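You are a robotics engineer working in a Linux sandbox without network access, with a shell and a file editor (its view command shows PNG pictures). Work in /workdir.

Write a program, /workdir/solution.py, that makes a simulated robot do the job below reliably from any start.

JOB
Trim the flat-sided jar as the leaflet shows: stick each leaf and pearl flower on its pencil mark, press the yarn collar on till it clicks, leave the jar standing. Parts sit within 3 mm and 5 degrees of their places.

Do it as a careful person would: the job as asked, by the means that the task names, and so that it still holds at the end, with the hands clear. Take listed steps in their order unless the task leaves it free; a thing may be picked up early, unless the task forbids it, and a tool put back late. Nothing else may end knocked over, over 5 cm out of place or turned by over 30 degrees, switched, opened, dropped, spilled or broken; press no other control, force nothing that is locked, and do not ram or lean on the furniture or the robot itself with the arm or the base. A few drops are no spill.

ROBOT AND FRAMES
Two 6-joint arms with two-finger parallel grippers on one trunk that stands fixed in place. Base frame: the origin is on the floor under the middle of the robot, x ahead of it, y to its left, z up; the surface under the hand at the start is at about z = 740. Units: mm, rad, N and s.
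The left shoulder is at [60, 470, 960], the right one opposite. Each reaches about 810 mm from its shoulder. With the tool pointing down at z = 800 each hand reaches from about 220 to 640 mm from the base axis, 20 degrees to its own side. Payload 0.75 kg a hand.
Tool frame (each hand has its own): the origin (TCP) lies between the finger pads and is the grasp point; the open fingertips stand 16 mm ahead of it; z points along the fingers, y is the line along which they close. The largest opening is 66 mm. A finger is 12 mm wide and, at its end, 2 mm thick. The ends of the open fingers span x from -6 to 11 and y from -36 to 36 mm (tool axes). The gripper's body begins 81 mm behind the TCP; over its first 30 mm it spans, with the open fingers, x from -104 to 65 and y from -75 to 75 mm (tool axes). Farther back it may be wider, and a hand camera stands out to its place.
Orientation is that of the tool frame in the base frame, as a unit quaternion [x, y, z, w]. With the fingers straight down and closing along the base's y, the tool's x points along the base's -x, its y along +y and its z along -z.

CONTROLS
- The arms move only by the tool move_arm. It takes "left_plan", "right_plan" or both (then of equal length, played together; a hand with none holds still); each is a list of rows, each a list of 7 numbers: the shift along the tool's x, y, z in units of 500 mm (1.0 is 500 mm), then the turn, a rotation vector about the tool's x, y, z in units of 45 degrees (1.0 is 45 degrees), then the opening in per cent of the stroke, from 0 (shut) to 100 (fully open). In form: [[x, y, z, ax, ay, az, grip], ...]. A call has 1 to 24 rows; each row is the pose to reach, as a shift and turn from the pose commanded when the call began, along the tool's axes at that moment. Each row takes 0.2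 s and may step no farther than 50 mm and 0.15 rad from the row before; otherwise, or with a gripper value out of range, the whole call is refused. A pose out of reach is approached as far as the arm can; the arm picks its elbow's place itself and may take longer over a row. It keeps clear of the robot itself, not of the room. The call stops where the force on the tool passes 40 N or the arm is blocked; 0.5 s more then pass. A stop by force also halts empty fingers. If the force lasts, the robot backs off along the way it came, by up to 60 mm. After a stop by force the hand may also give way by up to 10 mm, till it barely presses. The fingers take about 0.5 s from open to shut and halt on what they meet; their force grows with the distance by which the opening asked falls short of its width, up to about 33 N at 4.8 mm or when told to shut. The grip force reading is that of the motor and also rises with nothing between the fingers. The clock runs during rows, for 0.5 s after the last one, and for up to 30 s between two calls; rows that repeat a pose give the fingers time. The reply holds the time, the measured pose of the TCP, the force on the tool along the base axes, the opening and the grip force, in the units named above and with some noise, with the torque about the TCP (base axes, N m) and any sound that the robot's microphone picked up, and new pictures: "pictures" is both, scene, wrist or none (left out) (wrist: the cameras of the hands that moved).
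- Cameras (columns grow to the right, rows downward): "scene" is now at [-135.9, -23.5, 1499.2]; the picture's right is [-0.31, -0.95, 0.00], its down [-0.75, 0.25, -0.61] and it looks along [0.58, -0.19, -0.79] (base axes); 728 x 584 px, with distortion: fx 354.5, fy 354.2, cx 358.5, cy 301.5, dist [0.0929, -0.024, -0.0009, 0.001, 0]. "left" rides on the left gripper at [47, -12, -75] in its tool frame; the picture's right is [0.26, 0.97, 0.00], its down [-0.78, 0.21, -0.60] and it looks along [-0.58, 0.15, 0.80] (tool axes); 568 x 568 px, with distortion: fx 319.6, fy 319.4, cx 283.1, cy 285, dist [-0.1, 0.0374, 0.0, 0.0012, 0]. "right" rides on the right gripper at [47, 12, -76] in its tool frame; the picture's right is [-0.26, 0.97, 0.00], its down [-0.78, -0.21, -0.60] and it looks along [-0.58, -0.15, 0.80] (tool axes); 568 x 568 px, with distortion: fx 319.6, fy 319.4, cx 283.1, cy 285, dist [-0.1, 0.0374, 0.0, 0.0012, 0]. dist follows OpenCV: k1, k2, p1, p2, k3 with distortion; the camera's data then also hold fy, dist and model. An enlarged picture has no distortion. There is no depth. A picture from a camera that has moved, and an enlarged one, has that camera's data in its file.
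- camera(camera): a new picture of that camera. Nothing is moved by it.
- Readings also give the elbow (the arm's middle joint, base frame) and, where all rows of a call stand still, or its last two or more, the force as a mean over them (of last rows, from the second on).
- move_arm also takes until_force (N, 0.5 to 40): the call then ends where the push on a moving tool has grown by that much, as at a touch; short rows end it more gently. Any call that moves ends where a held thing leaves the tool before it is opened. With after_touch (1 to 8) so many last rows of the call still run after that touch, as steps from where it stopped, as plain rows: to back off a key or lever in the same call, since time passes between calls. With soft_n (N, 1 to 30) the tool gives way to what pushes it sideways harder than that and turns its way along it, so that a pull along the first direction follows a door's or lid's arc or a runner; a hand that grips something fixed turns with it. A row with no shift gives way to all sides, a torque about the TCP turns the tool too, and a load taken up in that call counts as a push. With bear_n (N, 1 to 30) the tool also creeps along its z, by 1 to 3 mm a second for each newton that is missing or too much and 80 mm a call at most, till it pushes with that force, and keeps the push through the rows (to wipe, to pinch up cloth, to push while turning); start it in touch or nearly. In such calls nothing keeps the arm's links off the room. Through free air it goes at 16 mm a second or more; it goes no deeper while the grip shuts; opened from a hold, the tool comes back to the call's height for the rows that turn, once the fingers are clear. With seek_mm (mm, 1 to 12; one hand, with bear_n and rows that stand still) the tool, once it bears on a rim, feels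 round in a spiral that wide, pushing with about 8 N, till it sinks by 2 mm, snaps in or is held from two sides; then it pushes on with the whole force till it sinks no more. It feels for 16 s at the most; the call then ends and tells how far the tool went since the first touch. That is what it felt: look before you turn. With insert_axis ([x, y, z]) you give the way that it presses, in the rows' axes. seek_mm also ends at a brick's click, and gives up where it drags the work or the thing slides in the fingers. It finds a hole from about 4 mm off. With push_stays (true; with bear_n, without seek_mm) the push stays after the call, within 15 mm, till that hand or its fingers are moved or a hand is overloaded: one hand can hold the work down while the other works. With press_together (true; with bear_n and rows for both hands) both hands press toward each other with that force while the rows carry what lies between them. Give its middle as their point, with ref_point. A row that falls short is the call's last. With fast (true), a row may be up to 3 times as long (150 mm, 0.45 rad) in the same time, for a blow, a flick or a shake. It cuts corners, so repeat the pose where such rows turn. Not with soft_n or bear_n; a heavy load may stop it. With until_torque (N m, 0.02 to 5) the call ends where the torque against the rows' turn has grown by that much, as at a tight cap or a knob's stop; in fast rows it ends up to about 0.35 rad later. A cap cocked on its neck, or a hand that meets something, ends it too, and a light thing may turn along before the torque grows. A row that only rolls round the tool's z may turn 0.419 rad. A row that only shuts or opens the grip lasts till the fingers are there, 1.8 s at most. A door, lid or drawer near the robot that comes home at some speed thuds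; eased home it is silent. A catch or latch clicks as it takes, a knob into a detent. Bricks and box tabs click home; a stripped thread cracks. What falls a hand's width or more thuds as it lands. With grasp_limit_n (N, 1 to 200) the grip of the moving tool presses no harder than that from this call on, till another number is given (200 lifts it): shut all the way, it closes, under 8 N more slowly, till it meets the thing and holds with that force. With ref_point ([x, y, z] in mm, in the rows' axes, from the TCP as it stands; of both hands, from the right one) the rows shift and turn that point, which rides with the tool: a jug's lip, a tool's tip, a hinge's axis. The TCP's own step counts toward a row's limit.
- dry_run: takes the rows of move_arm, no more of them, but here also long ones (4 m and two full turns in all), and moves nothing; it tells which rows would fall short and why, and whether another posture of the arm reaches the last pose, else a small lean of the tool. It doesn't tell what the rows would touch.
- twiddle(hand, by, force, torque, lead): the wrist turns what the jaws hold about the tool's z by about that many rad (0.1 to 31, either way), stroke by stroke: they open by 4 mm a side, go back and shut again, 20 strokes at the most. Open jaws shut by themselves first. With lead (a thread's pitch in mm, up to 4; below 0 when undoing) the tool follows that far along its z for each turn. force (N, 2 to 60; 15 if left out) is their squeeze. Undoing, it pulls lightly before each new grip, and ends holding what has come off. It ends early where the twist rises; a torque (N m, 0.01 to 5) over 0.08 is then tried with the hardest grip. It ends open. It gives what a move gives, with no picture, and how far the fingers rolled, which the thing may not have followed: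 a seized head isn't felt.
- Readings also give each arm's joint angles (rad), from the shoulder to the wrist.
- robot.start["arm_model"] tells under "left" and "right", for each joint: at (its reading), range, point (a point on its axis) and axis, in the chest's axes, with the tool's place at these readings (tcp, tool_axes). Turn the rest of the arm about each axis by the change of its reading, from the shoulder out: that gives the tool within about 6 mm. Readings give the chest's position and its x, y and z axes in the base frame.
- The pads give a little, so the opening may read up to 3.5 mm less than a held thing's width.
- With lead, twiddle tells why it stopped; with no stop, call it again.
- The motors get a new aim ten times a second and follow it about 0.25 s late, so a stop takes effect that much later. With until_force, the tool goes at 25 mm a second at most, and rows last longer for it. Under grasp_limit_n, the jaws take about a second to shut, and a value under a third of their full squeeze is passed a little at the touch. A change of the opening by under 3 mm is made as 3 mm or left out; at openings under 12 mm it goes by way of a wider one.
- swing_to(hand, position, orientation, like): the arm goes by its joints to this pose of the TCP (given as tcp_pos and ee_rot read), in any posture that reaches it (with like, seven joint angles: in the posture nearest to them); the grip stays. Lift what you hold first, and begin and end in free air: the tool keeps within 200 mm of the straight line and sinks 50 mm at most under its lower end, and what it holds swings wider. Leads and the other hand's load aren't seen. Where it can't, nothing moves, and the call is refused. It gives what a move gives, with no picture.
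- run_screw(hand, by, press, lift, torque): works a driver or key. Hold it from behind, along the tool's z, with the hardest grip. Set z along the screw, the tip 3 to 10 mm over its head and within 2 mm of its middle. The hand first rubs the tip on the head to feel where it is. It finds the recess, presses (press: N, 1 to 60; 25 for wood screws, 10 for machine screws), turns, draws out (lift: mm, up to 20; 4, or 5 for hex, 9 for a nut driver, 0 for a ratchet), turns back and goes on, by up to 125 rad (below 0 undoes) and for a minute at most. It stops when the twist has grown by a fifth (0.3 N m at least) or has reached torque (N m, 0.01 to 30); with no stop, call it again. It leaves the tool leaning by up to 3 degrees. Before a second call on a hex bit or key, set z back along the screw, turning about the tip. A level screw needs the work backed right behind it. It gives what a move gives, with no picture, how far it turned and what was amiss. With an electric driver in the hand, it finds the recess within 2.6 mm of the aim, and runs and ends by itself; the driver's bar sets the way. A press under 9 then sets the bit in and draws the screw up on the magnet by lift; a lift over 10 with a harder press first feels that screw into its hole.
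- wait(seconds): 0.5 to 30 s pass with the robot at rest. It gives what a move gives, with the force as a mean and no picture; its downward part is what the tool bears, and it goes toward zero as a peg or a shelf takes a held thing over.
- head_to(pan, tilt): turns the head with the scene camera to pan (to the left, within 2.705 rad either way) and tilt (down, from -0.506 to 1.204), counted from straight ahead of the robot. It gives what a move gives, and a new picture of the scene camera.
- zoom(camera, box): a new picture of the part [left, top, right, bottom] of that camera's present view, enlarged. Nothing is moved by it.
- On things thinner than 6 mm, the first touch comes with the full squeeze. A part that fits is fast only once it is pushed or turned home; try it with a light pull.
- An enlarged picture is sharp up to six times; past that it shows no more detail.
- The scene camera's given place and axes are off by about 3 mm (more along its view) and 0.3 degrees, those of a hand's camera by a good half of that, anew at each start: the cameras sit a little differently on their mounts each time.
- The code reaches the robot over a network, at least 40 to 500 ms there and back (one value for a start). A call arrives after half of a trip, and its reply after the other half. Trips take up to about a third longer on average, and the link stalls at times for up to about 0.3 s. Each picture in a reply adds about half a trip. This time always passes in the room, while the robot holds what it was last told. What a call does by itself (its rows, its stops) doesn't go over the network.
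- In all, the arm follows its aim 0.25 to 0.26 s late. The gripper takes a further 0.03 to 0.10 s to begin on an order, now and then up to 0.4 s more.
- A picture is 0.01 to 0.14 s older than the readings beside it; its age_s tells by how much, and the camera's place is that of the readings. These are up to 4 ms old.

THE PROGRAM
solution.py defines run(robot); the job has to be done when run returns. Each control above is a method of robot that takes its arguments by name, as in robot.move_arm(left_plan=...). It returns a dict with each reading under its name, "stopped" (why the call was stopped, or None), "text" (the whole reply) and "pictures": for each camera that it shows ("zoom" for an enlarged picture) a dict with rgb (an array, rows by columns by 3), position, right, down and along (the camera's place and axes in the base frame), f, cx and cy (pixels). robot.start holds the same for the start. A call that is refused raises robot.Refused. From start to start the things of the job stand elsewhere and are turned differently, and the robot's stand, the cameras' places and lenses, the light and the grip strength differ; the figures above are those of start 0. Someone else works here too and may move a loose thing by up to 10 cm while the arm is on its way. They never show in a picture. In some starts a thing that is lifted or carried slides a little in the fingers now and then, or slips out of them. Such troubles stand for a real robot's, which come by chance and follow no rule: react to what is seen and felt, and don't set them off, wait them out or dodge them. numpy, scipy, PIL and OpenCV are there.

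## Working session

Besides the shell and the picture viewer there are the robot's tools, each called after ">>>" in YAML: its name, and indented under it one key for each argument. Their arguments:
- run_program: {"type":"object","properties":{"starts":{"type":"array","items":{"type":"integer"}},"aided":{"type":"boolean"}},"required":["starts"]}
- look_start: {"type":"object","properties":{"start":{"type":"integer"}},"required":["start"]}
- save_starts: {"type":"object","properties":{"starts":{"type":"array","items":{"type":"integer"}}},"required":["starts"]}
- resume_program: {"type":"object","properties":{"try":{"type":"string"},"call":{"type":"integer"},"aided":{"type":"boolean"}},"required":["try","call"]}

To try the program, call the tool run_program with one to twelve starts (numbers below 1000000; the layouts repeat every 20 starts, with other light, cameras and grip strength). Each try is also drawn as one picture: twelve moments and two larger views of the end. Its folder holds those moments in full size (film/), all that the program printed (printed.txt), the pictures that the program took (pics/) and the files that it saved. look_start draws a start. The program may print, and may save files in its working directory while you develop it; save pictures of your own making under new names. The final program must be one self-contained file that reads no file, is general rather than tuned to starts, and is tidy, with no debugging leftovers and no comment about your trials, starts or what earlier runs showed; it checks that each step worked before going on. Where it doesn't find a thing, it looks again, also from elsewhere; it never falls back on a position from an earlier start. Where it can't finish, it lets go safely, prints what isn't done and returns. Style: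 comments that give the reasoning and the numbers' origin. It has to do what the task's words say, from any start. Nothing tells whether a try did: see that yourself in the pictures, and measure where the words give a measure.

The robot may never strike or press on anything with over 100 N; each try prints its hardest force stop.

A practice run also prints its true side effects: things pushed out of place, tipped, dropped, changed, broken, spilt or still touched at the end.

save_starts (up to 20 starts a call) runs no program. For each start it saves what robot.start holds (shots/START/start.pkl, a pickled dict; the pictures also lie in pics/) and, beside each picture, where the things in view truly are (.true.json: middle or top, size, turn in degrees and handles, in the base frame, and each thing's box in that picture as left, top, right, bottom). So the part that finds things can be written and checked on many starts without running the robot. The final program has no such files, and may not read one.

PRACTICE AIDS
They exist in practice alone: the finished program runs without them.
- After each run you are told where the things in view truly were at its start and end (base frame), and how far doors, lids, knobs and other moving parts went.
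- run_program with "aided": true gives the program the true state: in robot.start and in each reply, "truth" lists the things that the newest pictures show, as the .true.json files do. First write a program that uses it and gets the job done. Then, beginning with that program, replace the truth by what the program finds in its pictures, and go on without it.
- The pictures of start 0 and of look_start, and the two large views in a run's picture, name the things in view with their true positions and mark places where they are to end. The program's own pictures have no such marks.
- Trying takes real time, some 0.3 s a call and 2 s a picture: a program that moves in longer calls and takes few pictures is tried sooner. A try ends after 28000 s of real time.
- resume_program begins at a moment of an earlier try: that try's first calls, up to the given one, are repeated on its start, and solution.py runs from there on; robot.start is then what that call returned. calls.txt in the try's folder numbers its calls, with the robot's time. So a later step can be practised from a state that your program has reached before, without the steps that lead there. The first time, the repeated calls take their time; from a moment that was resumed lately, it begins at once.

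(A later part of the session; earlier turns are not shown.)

```bash
cd /workdir && sed -n 1,300p src/g_job.py
```

```text
JAR_WEIGHT = 4.0
OVER_PARTS, OVER_JAR = 832.0, 910.0
WIDTHS = {LEAF: 11.0, FLOWER: 15.5, COLLAR: 51.0}
LEVELS = TABLE + np.array([0, 18, 30, 50])
GOOD_ENOUGH = [(2.6, 4.2), (2.0, 3.2), (2.2, 3.5), (2.4, 3.8), (2.5, 4.0)]
SEAT = pose(rot_x(-90), (0, 121, -25))


class Job:
    def __init__(self, robot):
        self.robot = robot
        self.arms = self.left, self.right = Arm(robot, 'left'), Arm(robot, 'right')
        self.table = self.jar = None
        self.face_known = self.collar_on = False
        self.doubted, self.disproved, self.posts = set(), [], []

    @property
    def over(self):
        return OVER_JAR if self.jar is None or is_upright(self.jar.T) else OVER_PARTS

    def alone(self, arm):
        """The arms work in turn, the other one out of the way."""
        (self.left if arm is self.right else self.right).park()
        return arm

    def survey(self, pan):
        for arm in self.arms:
            arm.park()
        for arm in self.arms:
            if arm.mount is arm.given_mount:
                arm.find_mount()
        scene = Scene(self.robot, pan)
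        self.table = table = Table(scene.whole, scene.find_boards(), scene.find_leaflet(), self.disproved)
        shape = self.jar.shape if self.jar else Jar()
        J, self.face_known = scene.find_jar(shape, self.jar and self.jar.T)
        self.jar = Thing(shape, J, (6, 6, 0.3, 0.04))
        left = [part for k, part in enumerate(PARTS) if k not in shape.stuck]
        scene.find_loose(table, self.jar, {COLLAR: int(not self.collar_on), LEAF: left.count(LEAF), FLOWER: left.count(FLOWER)})
        self.posts = self.posts or [thing.T[:2, 3] for thing in table.things if thing.shape in PARTS]
        dbg('SURVEY', self.robot.n, J[:3, 3], heading(J), self.face_known, [(t.shape.kind, t.T[:3, 3].round().tolist()) for t in self.table.things])

    # ---- the jar

    def jar_views(self, arm):
        """Poses in the arm's reach from which its camera sees the jar, the marked side first."""
        jar = self.jar
        middle = apply(jar.T, jar.shape.middle)
        if is_upright(jar.T):
            face = wrap(np.degrees(np.arctan2(-jar.T[1, 2], -jar.T[0, 2])) - arm.outward(middle))
            near = np.clip(face, -90, 90)
            views = [(240, 40, near, 0), (240, 35, near * 0.4, 0), (230, 22, near * 0.7, 55), (230, 22, near * 0.7, -55),
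                     (240, 30, 0, 0), (260, 45, 0, 0), (240, 30, -near * 0.4, 0)]
        else:
            views = [(250, 20, 0, 0), (210, 25, 0, 55), (210, 25, 0, -55), (180, 10, 0, 0), (230, 35, 40, 0), (230, 35, -40, 0)]
        return [V for V in (arm.view(middle, *view) for view in views) if arm.posture(V) is not None]

    def watch_jar(self, arm, T, always=True):
        """Looks at the jar from as many sides as it takes for the tool to come to T within about 1.5 mm."""
        jar, seen, missed = self.jar, 0, 0
        for V in self.jar_views(arm):
            if (seen or not always) and arm.doubt(jar, T) < 1.7:
                return
            self.alone(arm).travel(V, self.over)
            fit = arm.see(jar)
            if fit is None and not self.face_known:
                jar.put(flipped(jar.T), jar.rest.spread)
                fit = arm.see(jar)
                self.face_known = fit is not None
                if fit is None:
                    jar.put(flipped(jar.T), jar.rest.spread)
            seen, missed = seen + (fit is not None), missed + (fit is None)
            self.face_known |= fit is not None and fit.face_shown
            if missed > seen + 1:
                break
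        dbg('  watched', seen, missed, arm.doubt(jar, T))
        if not seen or arm.doubt(jar, T) > 3.5:
            raise Trouble('the jar is not where it was')

    def take_jar(self, arm, grip):
        jar = self.jar
        self.watch_jar(arm, jar.T @ grip, always=False)
        self.alone(arm).jaws(64)
        arm.travel(backed(jar.T @ grip), self.over + 20)
        before = jar.T
        if arm.see(jar) is None or norm(gap(before, jar.T)[:3]) > 6:
            raise Trouble('the jar is not where it was')
        if arm.settle(jar.T @ grip) > 5:
            raise Trouble("the hand does not get to the jar's neck")
        held = inv(arm.tool) @ jar.T
        held[1, 3] -= apply(held, NECK)[1]
        arm.jaws(0)
        arm.held = (jar, held)
        self.check_grip(arm)
        return inv(held)

    def holds(self, arm, thing):
        """The pads give, so the opening reads up to 3.5 mm under the width of what is held."""
        return -4.5 < arm.opening - WIDTHS.get(thing.shape, 42.0) < 3

    def check_grip(self, arm):
        if not self.holds(arm, arm.held[0]):
            dbg('  LOST', arm.opening, self.robot.n)
            if arm.opening < 2:
                arm.held = None
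            raise Trouble(f'the {arm.name} hand has not got what it should hold')

    def leave_jar(self, arm, J):
        self.check_grip(arm)
        arm.jaws(60)
        arm.held = None
        self.jar.put(J, (4, 4, 0.3, 0.06))
        arm.move(backed(arm.tool), step=12)

    def carry_jar(self, to, angle):
        """Takes the standing jar to a place and turns it, or as much of that as one arm can do in one grip."""
        J = self.jar.T
        between_arms = choose_meeting(self.table, self.arms, J) if is_upright(J) else (to + apply(J, NECK)) / 2
        hops = [(to, angle), (to, angle / 2), (to, 0), (between_arms, 0)]
        for (to, angle), arm in [(hop, arm) for hop in hops for arm in self.arms[::-1]]:
            plan = norm(apply(J, NECK)[:2] - to[:2]) + abs(angle) > 5 and carrying(arm, J, to, angle)
            if plan:
                break
        else:
            raise Trouble('no arm can carry the jar from where it stands')
        dbg('CARRY', self.robot.n, arm.name, to, plan[1])
        grip = self.take_jar(arm, plan[0])
        path = gliding(self.jar.T, to, plan[1] - np.degrees(gap(J, self.jar.T)[5]) * (angle != 0))
        swept = np.array([apply(T, FOOT if is_upright(J) else BED) for T in path])
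        lift = 10 if self.table.off_boards(swept).min() > 5 else 30
        if is_upright(J) and self.table.off_things(swept).min() < 5:
            lift = 58
        arm.move(raised(path[0], lift) @ grip, step=8, load=JAR_WEIGHT)
        self.check_grip(arm)
        arm.follow(arm.solve([raised(T, lift) @ grip for T in path[1:]], arm.q), JAR_WEIGHT)
        dbg('  carried', gap(raised(path[-1], lift) @ grip, arm.tool) * [1, 1, 1, 57, 57, 57])
        self.check_grip(arm)
        arm.move(path[-1] @ grip, step=5)
        dbg('  down', gap(path[-1] @ grip, arm.tool) * [1, 1, 1, 57, 57, 57], arm.force)
        self.leave_jar(arm, path[-1])

    def carry_to_bed(self):
        J, bed = self.jar.T, choose_bed(self.table, self.arms)
        goal = rising(bed)[-1] if is_upright(J) else bed @ shift(0, 0, -25) @ pose(rot_y(-upper_side(J))) @ shift(0, 0, 25)
        self.carry_jar(apply(goal, NECK), np.degrees(gap(J, goal)[5]))

    def tip_jar(self):
        """Lays the standing jar on its back, or stands the lying one up, with the edge of its foot on the table."""
        down = is_upright(self.jar.T)
        for arm in self.arms[::-1]:
            grip = tipping(arm, on_its_back(self.jar.T) if down else self.jar.T)
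            if grip is not None:
                break
        else:
            return self.carry_to_bed()
        dbg('TIP', self.robot.n, down, arm.name)
        grip = self.take_jar(arm, grip)
        path = rising(on_its_back(self.jar.T))[::-1] if down else rising(self.jar.T)
        arm.follow(arm.solve([raised(T, 2) @ grip for T in path[:-1]], arm.q), JAR_WEIGHT / 2)
        self.check_grip(arm)
        arm.move(path[-1] @ grip, step=4)
        dbg('  down', gap(path[-1] @ grip, arm.tool) * [1, 1, 1, 57, 57, 57], arm.force)
        self.leave_jar(arm, path[-1])

    def lay_jar(self):
        """Gets the jar on its back where both arms reach its marks."""
        for _ in range(7):
            if self.jar.T[2, 2] > 0.9:
                if beyond_reach(self.arms, self.jar.T) < 4:
                    return
                self.carry_to_bed()
            elif is_upright(self.jar.T):
                arm = self.right if self.jar.T[1, 3] < 120 else self.left
                self.watch_jar(arm, self.jar.T @ neck_grip(30), always=not self.face_known)
                J = on_its_back(self.jar.T)
                bed = apply(J, BED)
                fits = (beyond_reach(self.arms, J) < -5 and self.table.room(bed).min() > 3
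                        and self.table.within(bed[BED[:, 1] < 100]).min() > 0 and tipping(self.right, J, [70]) is not None)
                self.tip_jar() if fits else self.carry_to_bed()
            else:
                self.tip_jar()
        raise Trouble('the jar could not be laid down')

    def stand_jar(self):
        """Gets the jar standing where the left arm reaches it from straight above."""
        for _ in range(4):
            if not is_upright(self.jar.T):
                self.tip_jar()
        if not is_upright(self.jar.T):
            raise Trouble('the jar could not be stood up')
        self.check_trim()
        for _ in range(4):
            if norm((apply(self.jar.T, NECK) - self.left.points[1])[:2]) < 582:
                return
            self.carry_jar(choose_meeting(self.table, self.arms, self.jar.T), 0)
        raise Trouble('the jar could not be brought to the left arm')

    # ---- leaves and flowers

    def loose(self, shape, place):
        """The loose thing of this shape that is nearest to its place. The hands look for what the head can't see."""
        table, jar = self.table, self.jar
        spots = sorted(table.places(130), key=lambda spot: norm(spot - jar.T[:3, 3]))
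        while not any(thing.shape is shape for thing in table.things):
            if not spots:
                raise Trouble('a part is not to be seen')
            spot = spots.pop(0) + [0, 0, TABLE + 15]
            arm = self.left if spot[1] > 0 else self.right
            V = arm.view(spot, 270, 10)
            if arm.posture(V) is not None:
                self.alone(arm).travel(V, OVER_JAR)
                find_loose(arm.look_at(spot, 115), spot[:2], 115, table, jar, {shape: 1})
        return min((thing for thing in table.things if thing.shape is shape), key=lambda thing: norm(gap(thing.T, place)[:2]))

    def others(self, part):
        """The poses of the parts that could be taken for this one."""
        return ([self.jar.T @ T for T in self.jar.shape.stuck.values()]
                + [thing.T for thing in self.table.things if thing is not part])

    def look_round(self, arm, part):
        """A slanted look, which with the one from above gives the part's height. Glitter may glare from one side."""
        for side in (0, 45, -45):
            V = arm.view(part.T[:3, 3], 175, 30, side)
            if arm.posture(V) is not None:
                self.alone(arm).travel(V, self.over)
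                if arm.see(part, others=self.others(part)):
                    return
        self.disproved.append(part.T[:3, 3])
        raise Trouble('a part is not where it was')

    def take_part(self, arm, part, grip, opening):
        """Grips a part that the hand hovers over and has just seen."""
        arm.jaws(opening)
        reached, blocked = arm.approach(part.T @ grip, within=1.3)
        if blocked:
            raise Trouble('the fingers came down on something beside a part')
        held = inv(reached) @ part.T
        held[1, 3] = 0
        arm.jaws(0, 200 if part.shape is COLLAR else 12)
        dbg('  took', self.robot.n, arm.opening, held[:3, 3], arm.force)
        if not self.holds(arm, part):
            arm.jaws(opening)
            raise Trouble('the fingers did not close on the part alone')
        arm.held = (part, held)

    def look_with(self, arm, points):
        """A picture of the held part and the points. It tells anew how the part sits in the fingers."""
        self.check_grip(arm)
        part, held = arm.held
        picture = arm.look_at(np.vstack([apply(arm.tool @ held, part.shape.cloud), points]), 6)
        if part.shape is not FLOWER:
            slack = 0.05 if part.shape is COLLAR else 0.003
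            fit = recognise(picture, part.shape, arm.tool @ held, np.array([1, 1, 0.4, slack, slack, 0.06]), 6)
            slid = gap(arm.tool @ held, fit.T) if fit else np.zeros(6)
            dbg('  in hand', self.robot.n, fit and (slid * [1, 1, 1, 57, 57, 57], round(fit.share, 2)))
            if norm(slid[:3]) > 2.6 or (part.shape is LEAF and abs(slid[5]) > 0.085):
                arm.held = (part, inv(arm.tool) @ fit.T)
        picture.hide(apply(arm.tool @ arm.held[1], part.shape.cloud * 1.15))
        return picture

    def set_part(self, arm, k, grip, aside):
        """Carries the held part to mark k, lets it go there and hovers over it."""
        jar, part = self.jar, arm.held[0]
        for _ in range(2):
            before = jar.T
            arm.travel(hovering(jar.T @ MARKS[k] @ grip), OVER_PARTS)
            if arm.see(jar, self.look_with(arm, apply(jar.T @ MARKS[k], ring(34, 0)))) is None:
                raise Trouble('the jar is not where it was')
            if norm(gap(before, jar.T)[:3]) < 8:
                break
        held = arm.held[1]
        T = jar.T @ MARKS[k] @ grip
        lies = T @ held
        miss = gap(lies, jar.T @ MARKS[k] @ shift(*aside, 0))
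        T = shift(*miss[:2], 0.4 + max(miss[2], -0.5)) @ about(T, lies[:3, 3], turn([0, 0, miss[5]]))
        arm.approach(T, within=0.9)
        self.check_grip(arm)
        dbg('  set', self.robot.n, arm.force)
        arm.jaws(WIDTHS[part.shape] + 4.5)
        arm.held = None
        part.put(jar.T @ MARKS[k], (3, 3, 0.3, 0.15))
        self.rise(arm, T)

    def rise(self, arm, T):
        arm.follow(arm.solve([raised(T, 4), raised(T, 12), raised(T, 28), hovering(T)], arm.q))

    def check_part(self, arm, part, k):
        """Where the part lies in the frame of mark k, from one picture of both it and the jar."""
        jar = self.jar
        jar.put(pose(jar.T[:3, :3], [*jar.T[:2, 3], TABLE + 50]), (3, 3, 0.3, 0.03))
        picture = arm.look_at(apply(jar.T @ MARKS[k], ring(42, 0)), 0)
        if arm.see(part, picture, self.others(part)) is None:
            raise Trouble('a part is not where it was put')
        picture.hide(apply(part.T, part.shape.cloud * 1.2))
        if arm.see(jar, picture) is None:
            raise Trouble('the jar is not where it was')
        off = inv(jar.T @ MARKS[k]) @ part.T
        dbg(' OFF', k, off[:3, 3], heading(off))
        return off

    def stick(self, k):
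```

```bash
cd /workdir && sed -n 300,560p src/g_job.py
```

```text
    def stick(self, k):
        shape, arm = PARTS[k], self.arms[PARTS[k] is FLOWER]
        self.lay_jar()
        jar, part = self.jar, self.loose(shape, self.jar.T @ MARKS[k])
        dbg('STICK', k, self.robot.n, arm.reply['clock'])
        _, grip = choose_grip(arm, self.table, shape, part.T, jar.T @ MARKS[k], 0.5)
        self.watch_jar(arm, jar.T @ MARKS[k] @ grip, always=False)
        self.look_round(arm, part)
        P, grip = choose_grip(arm, self.table, shape, part.T, jar.T @ MARKS[k], 0.5)
        arm.travel(hovering(P @ grip), OVER_PARTS)
        rest = part.rest
        if arm.see(part, others=self.others(part)) is None or part.rest is not rest:
            raise Trouble('a part is not where it was')
        level = LEVELS[abs(LEVELS - part.T[2, 3]).argmin()]
        dbg('  level', part.T[2, 3])
        rest.prior[2, 3], rest.spread[2] = level + shape.middle[2], 0.4
        arm.locate(part)
        part.T = part.T @ pose(rot_z(shape.period * round(wrap(heading(P) - heading(part.T)) / shape.period)))
        off = inv(jar.T @ MARKS[k]) @ part.T
        if norm(off[:2, 3]) < 6:
            off = self.check_part(arm, part, k)
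        for tries, (far, turned) in enumerate(GOOD_ENOUGH, 1):
            if norm(off[:2, 3]) < far and abs(wrap(heading(off), shape.period)) < turned:
                break
            if tries == len(GOOD_ENOUGH):
                raise Trouble('a part will not lie on its mark')
            self.distrust_neighbours(part)
            fetched = part.T[2, 3] < TABLE + 40
            self.take_part(arm, part, grip, WIDTHS[shape] + (14 if fetched else 4.5))
            self.set_part(arm, k, grip, -arm.habit * [fetched, 1])
            off = self.check_part(arm, part, k)
            arm.habit += 0.45 * np.clip(off[:2, 3], -2.5, 2.5) * [fetched, 1]
        self.press_part(arm, part, k, grip)

    def distrust_neighbours(self, part):
        """A finger that goes between two leaves can shear the stuck one off, so that one is to be pressed again."""
        self.doubted |= {k for k, T in self.jar.shape.stuck.items() if norm(gap(self.jar.T @ T, part.T)[:3]) < 22.5}

    def unstick(self, k):
        self.table.things.append(Thing(PARTS[k], self.jar.T @ self.jar.shape.stuck.pop(k), (3, 3, 0.3, 0.15)))

    def press_part(self, arm, part, k, grip):
        top = part.T @ shift(0, 0, part.shape.cloud[:, 2].max()) @ grip
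        arm.jaws(0)
        arm.approach(raised(top, 0.7), within=1.3)
        pressed, T = arm.push(12, 5, let_up=3)
        again = arm.push(5, 5)
        dbg('  pressed', self.robot.n, pressed, gap(top, T)[:3], again[0], gap(top, again[1])[:3])
        self.rise(arm, top)
        off = self.check_part(arm, part, k)
        if pressed < 6 or abs(gap(top, T)[2]) > 3.5:
            raise Trouble('a part was not pressed on')
        if norm(off[:2, 3]) > 2.9 or abs(wrap(heading(off), part.shape.period)) > 4.8:
            raise Trouble('a part slid from its mark when it was pressed')
        self.jar.shape.stuck[k] = MARKS[k] @ off
        self.table.things.remove(part)

    def check_trim(self):
        """With the jar standing, a part that did not stick has fallen off."""
        jar, missing = self.jar, set(self.jar.shape.stuck)
        for arm in self.arms[::-1]:
            for V in self.jar_views(arm)[:3]:
                self.alone(arm).travel(V, OVER_JAR)
                picture = arm.look_at(apply(jar.T, jar.shape.cloud), 20)
                fit = arm.see(jar, picture)
                if fit is None:
                    raise Trouble('the jar is not where it was')
                if not fit.face_shown:
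                    continue
                fits = {k: Fit([picture], PARTS[k], jar.T @ jar.shape.stuck[k], [1, 1, 1, 0.02, 0.02, 0.02], (3, 2, 1, 0.7))
                        for k in missing}
                dbg('  trim', self.robot.n, [(k, round(f.share, 2), round(f.pearls, 2)) for k, f in fits.items()])
                missing = {k for k in missing if not fits[k].good}
                if not missing:
                    return
        for k in missing:
            del jar.shape.stuck[k]
        raise Trouble('a part has come off the jar')

    # ---- the collar

    def find_collar(self, arm, collar):
        """Fits the collar, tilt and all, to two pictures from different sides."""
        pictures, T = [], collar.T
        for view in ((200, 25, 0, 0), (170, 5, 0, 0), (190, 25, 50, 0), (190, 25, -50, 0), (230, 40, 0, 0)):
            V = arm.view(T[:3, 3], *view)
            if arm.posture(V) is None:
                continue
            self.alone(arm).travel(V, self.over)
            picture = arm.look_at(T[:3, 3], 65)
            guesses = [T] + [shift(*T[:2, 3], 0) @ G for G in collar_poses()]
            for _, G in search(picture, COLLAR, guesses, 35)[:1]:
                fit = Fit(pictures + [picture], COLLAR, G, [8, 8, 8, 0.3, 0.3, 0.3], (5, 3, 2, 1, 0.7))
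                dbg('  collar', self.robot.n, fit.T[:3, 3], fit.T[:3, 2], fit.share)
                if fit.good:
                    pictures.append(picture)
                    T = fit.T
            if len(pictures) == 2:
                collar.put(T, collar.rest.spread)
                return
        raise Trouble('the collar is not where it was')

    def put_aside(self, arm):
        """Puts what the hand holds on the nearest free spot of the table or a board."""
        part, held = arm.held
        places = self.table.places(10)
        off = self.table.off_boards(places)
        taken = np.vstack([apply(self.jar.T, self.jar.shape.cloud)[:, :2], *self.posts])
        clear = np.linalg.norm(places[:, None, :2] - taken, axis=-1).min(1) - 15
        spare = np.min([abs(off), self.table.off_things(places, part), self.table.within(places), clear], 0)
        places[:, 2] = TABLE + 18 * (off < 0)
        now = arm.tool @ held
        lowest = min(apply(now, part.shape.cloud)[:, 2].min(), apply(arm.tool, TIP)[2])
        free = places[spare > part.shape.radius + 20]
        for place in sorted(free, key=lambda place: norm(place[:2] - now[:2, 3]) + 0.5 * norm(place - arm.points[1]) - 10 * place[2]):
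            T = shift(*place - [*now[:2, 3], lowest - 0.5]) @ arm.tool
            if arm.postures([T, hovering(T)]) is not None:
                arm.travel(raised(T, 35), self.over)
                arm.approach(T, within=3)
                arm.jaws(WIDTHS[part.shape] + 12)
                arm.held = None
                part.put(T @ held, (5, 5, 3, 0.1))
                arm.move(raised(T, 45))
                return
        raise Trouble('there is no room to put a part down')

    def take_collar(self, arm, collar):
        """A leaning collar is gripped where its wall is upright, and laid flat first."""
        for _ in range(3):
            self.find_collar(arm, collar)
            axis, middle = collar.T[:3, 2] * np.sign(collar.T[2, 2]), collar.T[:3, 3]
            flat = axis[2] > 0.98
            here = pose(rot_z(np.degrees(np.arctan2(axis[1], axis[0]))), middle)
            if flat:
                P, grip = choose_grip(arm, self.table, COLLAR, here, self.jar.T @ SEAT, -3, range(0, 360, 30))
            else:
                P, grip = choose_grip(arm, self.table, LEAF, here, here, -1)
            arm.jaws(66)
            arm.travel(hovering(P @ grip), self.over)
            tilt = np.eye(4) if flat else inv(P) @ collar.T
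            fit = recognise(arm.look_at(middle, 40), COLLAR, P @ tilt, np.array([1.5, 1.5, 0.5, 0.01, 0.01, 0.01]), 10)
            dbg('  over collar', fit and (fit.T[:3, 3] - middle, fit.share))
            if fit is None or norm(fit.T[:3, 3] - middle) > 5:
                raise Trouble('the collar is not where it was')
            collar.T = pose(P[:3, :3], fit.T[:3, 3])
            self.take_part(arm, collar, grip, 66)
            if flat:
                return grip
            arm.held = (collar, arm.held[1] @ tilt)
            arm.move(raised(arm.tool, 40), step=10)
            self.check_grip(arm)
            self.put_aside(arm)
        raise Trouble('the collar will not lie flat')

    def press_collar(self):
        self.stand_jar()
        arm, jar, collar = self.left, self.jar, self.loose(COLLAR, self.jar.T)
        dbg('COLLAR', self.robot.n, arm.reply['clock'])
        self.watch_jar(arm, jar.T @ neck_grip(0, 90))
        grip = self.take_collar(arm, collar)
        for _ in range(3):
            arm.travel(hovering(jar.T @ SEAT @ grip, COLLAR), OVER_JAR + 10)
            before = jar.T
            if arm.see(jar, self.look_with(arm, apply(jar.T, jar.shape.cloud))) is None:
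                raise Trouble('the jar is not where it was')
            T = jar.T @ SEAT @ grip
            T = shift(*gap(T @ arm.held[1], jar.T @ SEAT)[:3]) @ T
            arm.approach(raised(T, 20), within=1.0)
            self.check_grip(arm)
            arm.heard = ''
            arm.move(raised(T, 1), step=4)
            dbg('  on neck', gap(T, arm.tool)[:3], arm.force, arm.heard)
            if gap(T, arm.tool)[2] < 8:
                break
            arm.move(raised(T, 30), step=8)
        else:
            raise Trouble('the collar will not go over the neck')
        for force in (12, 18, 24, 29):
            if not arm.heard:
                pressed, at = arm.push(force, 3)
                dbg('  push', force, pressed, gap(T, at)[:3], arm.heard)
        arm.jaws(66)
        arm.held = None
        arm.move(raised(T, 22), step=8)
        if not arm.heard:
            arm.jaws(45)
            arm.approach(raised(T, 12), within=1.5)
            for force in (20, 26, 31):
                if not arm.heard:
                    pressed, at = arm.push(force, 3)
                    dbg('  rim push', force, pressed, gap(T, at)[:3], arm.heard)
        self.collar_on = bool(arm.heard)
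        arm.move(raised(T, 50), step=10)
        self.table.things.remove(collar)
        fit = recognise(arm.look_at(apply(jar.T, NECK), 50), COLLAR, jar.T @ SEAT, np.array([2, 2, 2, 0.05, 0.05, 0.01]), 10)
        dbg('  seated', self.robot.n, fit and (gap(jar.T @ SEAT, fit.T), fit.share))
        if not self.collar_on:
            raise Trouble('the collar did not click')

    # ---- the whole

    def let_go(self, arm):
        """Sets down what the hand may hold and draws the hand back."""
        if arm.held and arm.held[0].shape in WIDTHS and arm.opening > 4:
            arm.move(raised(arm.tool, max(0, self.over - arm.tool[2, 3])))
            self.put_aside(arm)
        elif arm.held and arm.opening > 4:
            taken = self.jar.T @ inv(arm.held[1])
            if norm(gap(taken, arm.tool)[:3]) > 8:
                arm.move(raised(arm.tool, 15))
                arm.move(raised(taken, arm.tool[2, 3] - taken[2, 3] if is_upright(arm.tool @ arm.held[1]) else 15))
                arm.move(taken, step=5)
            arm.jaws(60)
        arm.held = None
        if not arm.parked and arm.tool[2, 3] < self.over:
            T = backed(arm.tool)
            arm.move(T if arm.posture(T) is not None else raised(arm.tool, 30), step=12)

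    def left_to_do(self):
        names = ['leaf'] * 3 + ['flower'] * 4
        return ([f'{name} {k + 1}' for k, name in enumerate(names) if self.jar is None or k not in self.jar.shape.stuck]
                + ['the collar'] * (not self.collar_on))

    def work(self):
        """Does the next step till none is left. After any trouble the hands are cleared and all is looked for anew."""
        troubles, fresh = [], False
        for _ in range(30):
            if not self.left_to_do() or troubles.count(self.left_to_do()) == 5:
                break
            try:
                if not fresh:
                    for arm in self.arms:
                        self.let_go(arm)
                    self.survey(pan=(0, 0.15, -0.15)[len(troubles) % 3])
                    fresh = True
                if self.doubted and not any(thing.T[2, 3] > TABLE + 40 for thing in self.table.things):
                    self.unstick(self.doubted.pop())
                bare = [k for k in range(7) if k not in self.jar.shape.stuck]
                self.stick(bare[0]) if bare else self.press_collar()
            except (Trouble, self.robot.Refused) as trouble:
                print('Looking again:', trouble)
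                dbg('TROUBLE', self.robot.n, trouble)
                troubles.append(self.left_to_do())
                fresh = False
        for arm in self.arms:
            for clear in (lambda: self.let_go(arm), arm.park):
                try:
                    clear()
                except (Trouble, self.robot.Refused) as trouble:
                    print('While clearing the hands:', trouble)
        print('Not done: ' + ', '.join(self.left_to_do()) if self.left_to_do() else 'The jar is trimmed.')
        dbg('END', self.robot.n, self.left.reply['clock'], np.degrees(self.left.offsets), np.degrees(self.right.offsets))
```

```bash
cd /workdir; cat off.py; cat lg.sh; cat mock.py
```

```text
import glob,sys,os
for f in sorted(glob.glob('/workdir/src/[a-w]_*.py')): exec(open(f).read())
exec(open('/workdir/src/dev.py').read().replace("open('dbg.txt', 'w')","sys.stdout"))
import json,time
class R: pass
def load(n):
    r=R(); r.start=pickle.load(open(f'/workdir/shots/{n}/start.pkl','rb'))
    th={}
    for c in('scene','left','right'):
        for t in json.load(open(f'/workdir/shots/{n}/pics/000_{c}.true.json'))['things']: th[(t['name'],tuple(t['centre']))]=t
    return r,list(th.values())
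def replies(d): return [r for n,k,r in records(glob.glob(f'/workdir/runs/{d}*')[0]) if r and r['pictures'] and n!='start']
def pic(r): return Picture(list(unpack(r)['pictures'].values())[0])
def draw(p,fits,size=400,box=None):
    im=p.rgb.copy(); im[p.clear<.5]=im[p.clear<.5]//2+np.uint8([40,0,40]); s=3; im=cv2.resize(im,None,fx=s,fy=s,interpolation=cv2.INTER_CUBIC); U=[]
    for f in fits:
        P,N,K,S,_,O,F,V=measure(p,f.shape,f.T,f.shape.cell); U.append(p.project(P))
    if box and U:
        u=np.vstack(U); c=(u.min(0)+u.max(0))/2*s; h=np.ptp(u,axis=0).max()*s*box/2
    else: c=np.array(im.shape[1::-1])/2; h=c.max()
    k=size/(2*h); im=cv2.warpAffine(cv2.GaussianBlur(im,(0,0),max(.4/k,.3)),np.array([[k,0,(h-c[0])*k],[0,k,(h-c[1])*k]]),(size,size))
    for f in fits:
        P,N,K,S,_,O,F,V=measure(p,f.shape,f.T,f.shape.cell)
        for u,ok in zip((((p.project(P)+.5)*s-.5)+h-c)*k,F&(abs(O-f.swell*(K!=LINE))<2*S+.1)): cv2.circle(im,tuple(int(round(x)) for x in u),1,(0,255,0) if ok else (255,0,0),-1)
    return im
def save(ims,cols,out='/workdir/pics/m.png'):
    ims=list(ims)
    while len(ims)%cols: ims.append(0*ims[0])
    cv2.imwrite(out,np.vstack([np.hstack(ims[i:i+cols]) for i in range(0,len(ims),cols)])[...,::-1])

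def cases(d,shape=None,ns=None):
    d=glob.glob(f'/workdir/runs/{d}*')[0]; C=[c for c in pickle.load(open(d+'/see.pkl','rb')) if shape in(None,c['shape']) and (ns is None or c['n'] in ns)]
    want={c['n'] for c in C}; R={i:r for i,(n,k,r) in enumerate(records(d)) if i in want}
    for c in C:
        p=pic(R[c['n']]); p.T=c['T']; p.cast=c['cast']; p.clear=cv2.imdecode(c['clear'],0).astype(np.float32)
        sh=Jar() if c['shape']=='JAR' else globals()[c['shape']]
        if c['shape']=='JAR':
            sh.stuck=c['stuck']
            if '/023_' in d:
                sh.stuck={k:shift(0,1,0)@T for k,T in sh.stuck.items()}
                for key in('expected','found'): c[key]=None if c[key] is None else c[key]@shift(0,-1,0)
        yield c,p,sh
#!/bin/bash
# lg.sh RUNGLOB [FROM TO] : compact log; without range only the main events
f=$(ls -d runs/$1* | tail -1)/dbg.txt
c() { sed -E 's/np\.(float64|False_|True_)//g; s/array//g; s/face 0.00 //; s/pearls 1.00//; s/swell [-0-9.]+//; s/([0-9]\.[0-9])[0-9]+/\1/g; s/  */ /g; s/\[ /[/g; s/ \]/]/g; s/\[(-?[0-9]+\.?[0-9]? ){5}-?[0-9]+\.?[0-9]?\] \[/[/' | cut -c1-${W:-150}; }
if [ -z "$2" ]; then grep -E 'TROUBLE|OFF|SURVEY|CARRY|TIP|COLLAR|END|LOST|NOT F|push|seated|trim' $f | c | sed -E 's/^SURVEY ([0-9]+ \[[^]]*\] [-0-9.]+).*/SURVEY \1/' | tr '\n' '|' ; echo
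else awk -v a=$2 -v b=$3 '{ if (match($0,/(see [0-9]|took|set|hand|pressed|TROUBLE|SURVEY|STICK [0-9]|CARRY|TIP|COLLAR|collar|trim) [0-9]+ /)) { s=substr($0,RSTART,RLENGTH); n=split(s,p," "); cur=p[n] } if (cur>=a && cur<=b) print }' $f | c; fi
# kinematic mock: perfect sight, to find reach problems.  python3 mock.py [layouts] 
from off import *
import re,traceback,off
LAG*=0; GIVE*=0; DRIFT*=0
def layout(n):
    txt=open('/workdir/starts.txt').read().split('--- ')[1+n]; out=[]
    for l in txt.split('\n')[1:]:
        m=re.match(r'\s+(.*?) \[(.*?)\] \[(.*?)\] (\S+) (\S+)',l)
        if m: out.append((m[1],np.array(eval(m[2])),float(m[4]),float(m[5])))
    return out
class World:
    Refused=RuntimeError
    def __init__(s,n,rng=None):
        r,_=load(n); s.start=r.start; s.n=0; L=layout(n); s.log=[]
        s.k={a:Arm(r,a) for a in('left','right')}; s.cmd={a:s.k[a].fk(s.k[a].q)[0] for a in s.k}; s.open={a:66 for a in s.k}; s.held={}
        s.things=[]; s.boards=[]; s.leaflet=(np.array([2000,0,873.]),-90)
        for name,c,yaw,tilt in L:
            if 'jar' in name and 'leaflet' not in name: s.jar=Thing(Jar(),standing(c[0],c[1],yaw),[1]*4)
            elif 'board' in name: s.boards.append(pose(rot_z(yaw),(c[0],c[1],740)))
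            elif 'leaflet' in name: s.leaflet=(c,yaw)
            elif 'collar' in name: s.things.append(Thing(COLLAR,pose(rot_z(yaw)@rot_y(tilt),c),[1]*4))
            elif 'leaf' in name: s.things.append(Thing(LEAF,pose(rot_z(yaw),(c[0],c[1],770)),[1]*4))
            elif 'flower' in name: s.things.append(Thing(FLOWER,pose(rot_z(yaw),(c[0],c[1],770)),[1]*4))
        s.boards.sort(key=lambda B:-B[1,3])
        for shape,B,P in((LEAF,s.boards[0],[(35.3,-65),(35.3,0),(35.3,65)]),(FLOWER,s.boards[1],[(-45.6,-45.8),(29.4,-45.8),(-45.6,29.2),(29.4,29.2)])):
            for p in P:
                T=B@shift(*p,30)
                if not any(t.shape is shape and norm(t.T[:3,3]-T[:3,3])<25 for t in s.things): s.things.append(Thing(shape,T,[1]*4)); s.log.append('added')
        s.boards.sort(key=lambda B:-B[1,3]); s.pic=Picture(r.start['pictures']['scene']); s.far=0
    def reply(s,**k):
        r=dict(stopped=None,text='',clock=s.n,**k)
        for a,A in s.k.items():
            T=A.fk(A.q)[0]; r.update({a+'_ee_rot':Rotation.from_matrix(T[:3,:3]).as_quat(),a+'_tcp_pos':T[:3,3],a+'_joint angles':np.insert(A.q,2,0),a+'_grip_width':s.open[a],a+'_ft_force':[0,0,15]})
        return r
    def swing_to(s,hand,position,orientation,like):
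        s.k[hand].q=np.array(like)[JOINTS]; s.cmd[hand]=s.k[hand].fk(s.k[hand].q)[0]; return s.reply()
    def move_arm(s,left_plan=None,right_plan=None,**o):
        s.n+=1; a='left' if left_plan else 'right'; rows=left_plan or right_plan; A=s.k[a]; C=s.cmd[a]; text=''
        for row in rows:
            T=C@pose(turn(np.array(row[3:6])*np.pi/4),np.array(row[:3])*500); lim=A.limits; A.limits=lim+[-.03,.03]; q=A.ik(T,A.q); A.limits=lim
            if q is None or (apply(T,BODY)<[186,np.inf,830]).all(1).any(): text='out of reach'; s.log.append(('short',a,T[:3,3].round(),q is None)); break
            A.q=q; s.cmd[a]=T; s.watch(a,T)
        w=rows[-1][6]*.655; T=s.cmd[a]
        if a in s.held:
            t,h=s.held[a]
            if t is s.jar:
                for x in s.things:
                    if getattr(x,'on',0): x.T=T@h@inv(t.T)@x.T
            t.T=T@h
            if w>s.open[a]+1: del s.held[a]; s.release(t)
        elif w<1:
            for t in s.things+[s.jar]:
                if t.shape in PARTS and getattr(t,'on',0): continue
                p=apply(inv(T),apply(t.T,NECK if t is s.jar else t.shape.middle))
                if abs(p[0]-3)<12 and abs(p[1])<s.open[a]/2 and -8<p[2]<16.5 and s.open[a]>5: s.held[a]=(t,inv(T)@t.T); s.open[a]=WIDTHS.get(t.shape,42)-1; break
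        if a not in s.held: s.open[a]=w
        r=s.reply(heard='snap'); r['text']=text; return r
    def release(s,t):
        if t is s.jar:
            z=t.T[:3,2]; s.jar.T=standing(*apply(t.T,NECK)[:2],heading(t.T)) if is_upright(t.T) else lying(*t.T[:2,3],heading(t.T))
        elif t.shape is COLLAR: t.T=pose(np.eye(3),(*t.T[:2,3],t.T[2,3] if t.T[2,3]>830 else 766 if t.T[2,3]>762 else 748))
        else: t.T=pose(rot_z(heading(t.T)),(*t.T[:2,3],LEVELS[abs(LEVELS-t.T[2,3]).argmin()])); t.on=t.T[2,3]>785
    def watch(s,a,T):
        c,yaw=s.leaflet; P=apply(T,[(-104,0,-81),(-104,0,-111),(65,0,-81),(0,75,-81),(0,-75,-81),(0,36,16),(0,-36,16)])
        Q=apply(inv(pose(rot_z(yaw),c)),P); near=(abs(Q[:,0])<200)&(P[:,2]<1010)
        if near.any(): s.far=max(s.far,(150+Q[:,1]-(P[:,2]-873)*.45)[near].max())
def patch(W):
    def true(thing):
        if thing.shape.__class__ is Jar: return W.jar
        return min((t for t in W.things if t.shape is thing.shape),key=lambda t:norm(t.T[:3,3]-thing.T[:3,3]))
    class F: face_shown=True; share=1; good=True; pearls=1
    class P:
        def hide(s,*a): pass
    def see(s,thing,picture=None,others=()):
        T=true(thing).T
        if norm(T[:3,3]-thing.T[:3,3])>40: return None
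        if thing.shape in PARTS: T=T@pose(rot_z(thing.shape.period*round(wrap(heading(thing.T)-heading(T))/thing.shape.period)))
        thing.T=T; s.seen=getattr(s,'seen',0)+1; return F
    Arm.see=see; Arm.locate=lambda s,t:0; Arm.look_at=lambda s,*a:P(); Arm.find_mount=lambda s:setattr(s,'mount',s.mount.copy())
    Arm.doubt=lambda s,t,T:1.0 if getattr(s,'seen',0)>=3 else 2.5
    def rec(p,shape,T,*a): f=F(); f.T=T; return f
    off.__dict__['recognise']=rec; off.__dict__['search']=lambda p,sh,g,r:[(1,[t for t in W.things if t.shape is COLLAR][0].T)]
    off.__dict__['Fit']=lambda p,sh,T,*a:rec(p,sh,T)
    Scene.__init__=lambda s,r,p:setattr(s,'whole',W.pic); Scene.find_boards=lambda s:W.boards; Scene.find_leaflet=lambda s:pose(rot_z(W.leaflet[1]+90),(*W.leaflet[0][:2],740))@shift(-96,0,0)
    Scene.find_jar=lambda s,sh,l:(W.jar.T,True)
    Scene.find_loose=lambda s,tb,j,w:tb.things.extend([Thing(t.shape,t.T,[1]*4) for t in W.things if not (getattr(t,'on',0) and any(norm((j.T@T)[:3,3]-t.T[:3,3])<6 for T in j.shape.stuck.values()))])
def trial(n,change=None):
    W=World(n); patch(W); out=[]
    if change: change(W)
    off.__dict__.setdefault('cb0',choose_bed)
    def cb(*a):
        t=time.time(); J=off.cb0(*a); out.append(('bed %.0f,%.0f,%.0f %.0fs'%(*J[:2,3],heading(J),time.time()-t),)); return J
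    off.choose_bed=cb
    off.__dict__['dbg']=lambda *a,**k:out.append(a) if a[0] in('CARRY','TIP','TROUBLE') else 0
    off.__dict__['print']=lambda *a,**k:0
    J=Job(W); J.left.bias*=0; J.right.bias*=0
    try: J.work()
    except Exception: out.append((traceback.format_exc()[-600:],))
    return W,J,out
def report(n,W,J,out,tag=''):
    builtins.print(n,tag,'OK' if not J.left_to_do() else 'FAIL',W.n,'leaflet %.0f'%(W.far-150),apply(W.jar.T,NECK)[:2].round(),round(heading(W.jar.T)),' '.join(a[0][0]+a[2][0]+str(a[3][:2].round()) if a[0]=='CARRY' else 'T'+a[3][0] if a[0]=='TIP' else str(a[-1]) for a in out)[:400],W.log[:2],flush=True)
if __name__=='__main__':
    for n in [int(a) for a in sys.argv[1:]] or range(20): report(n,*trial(n))
```

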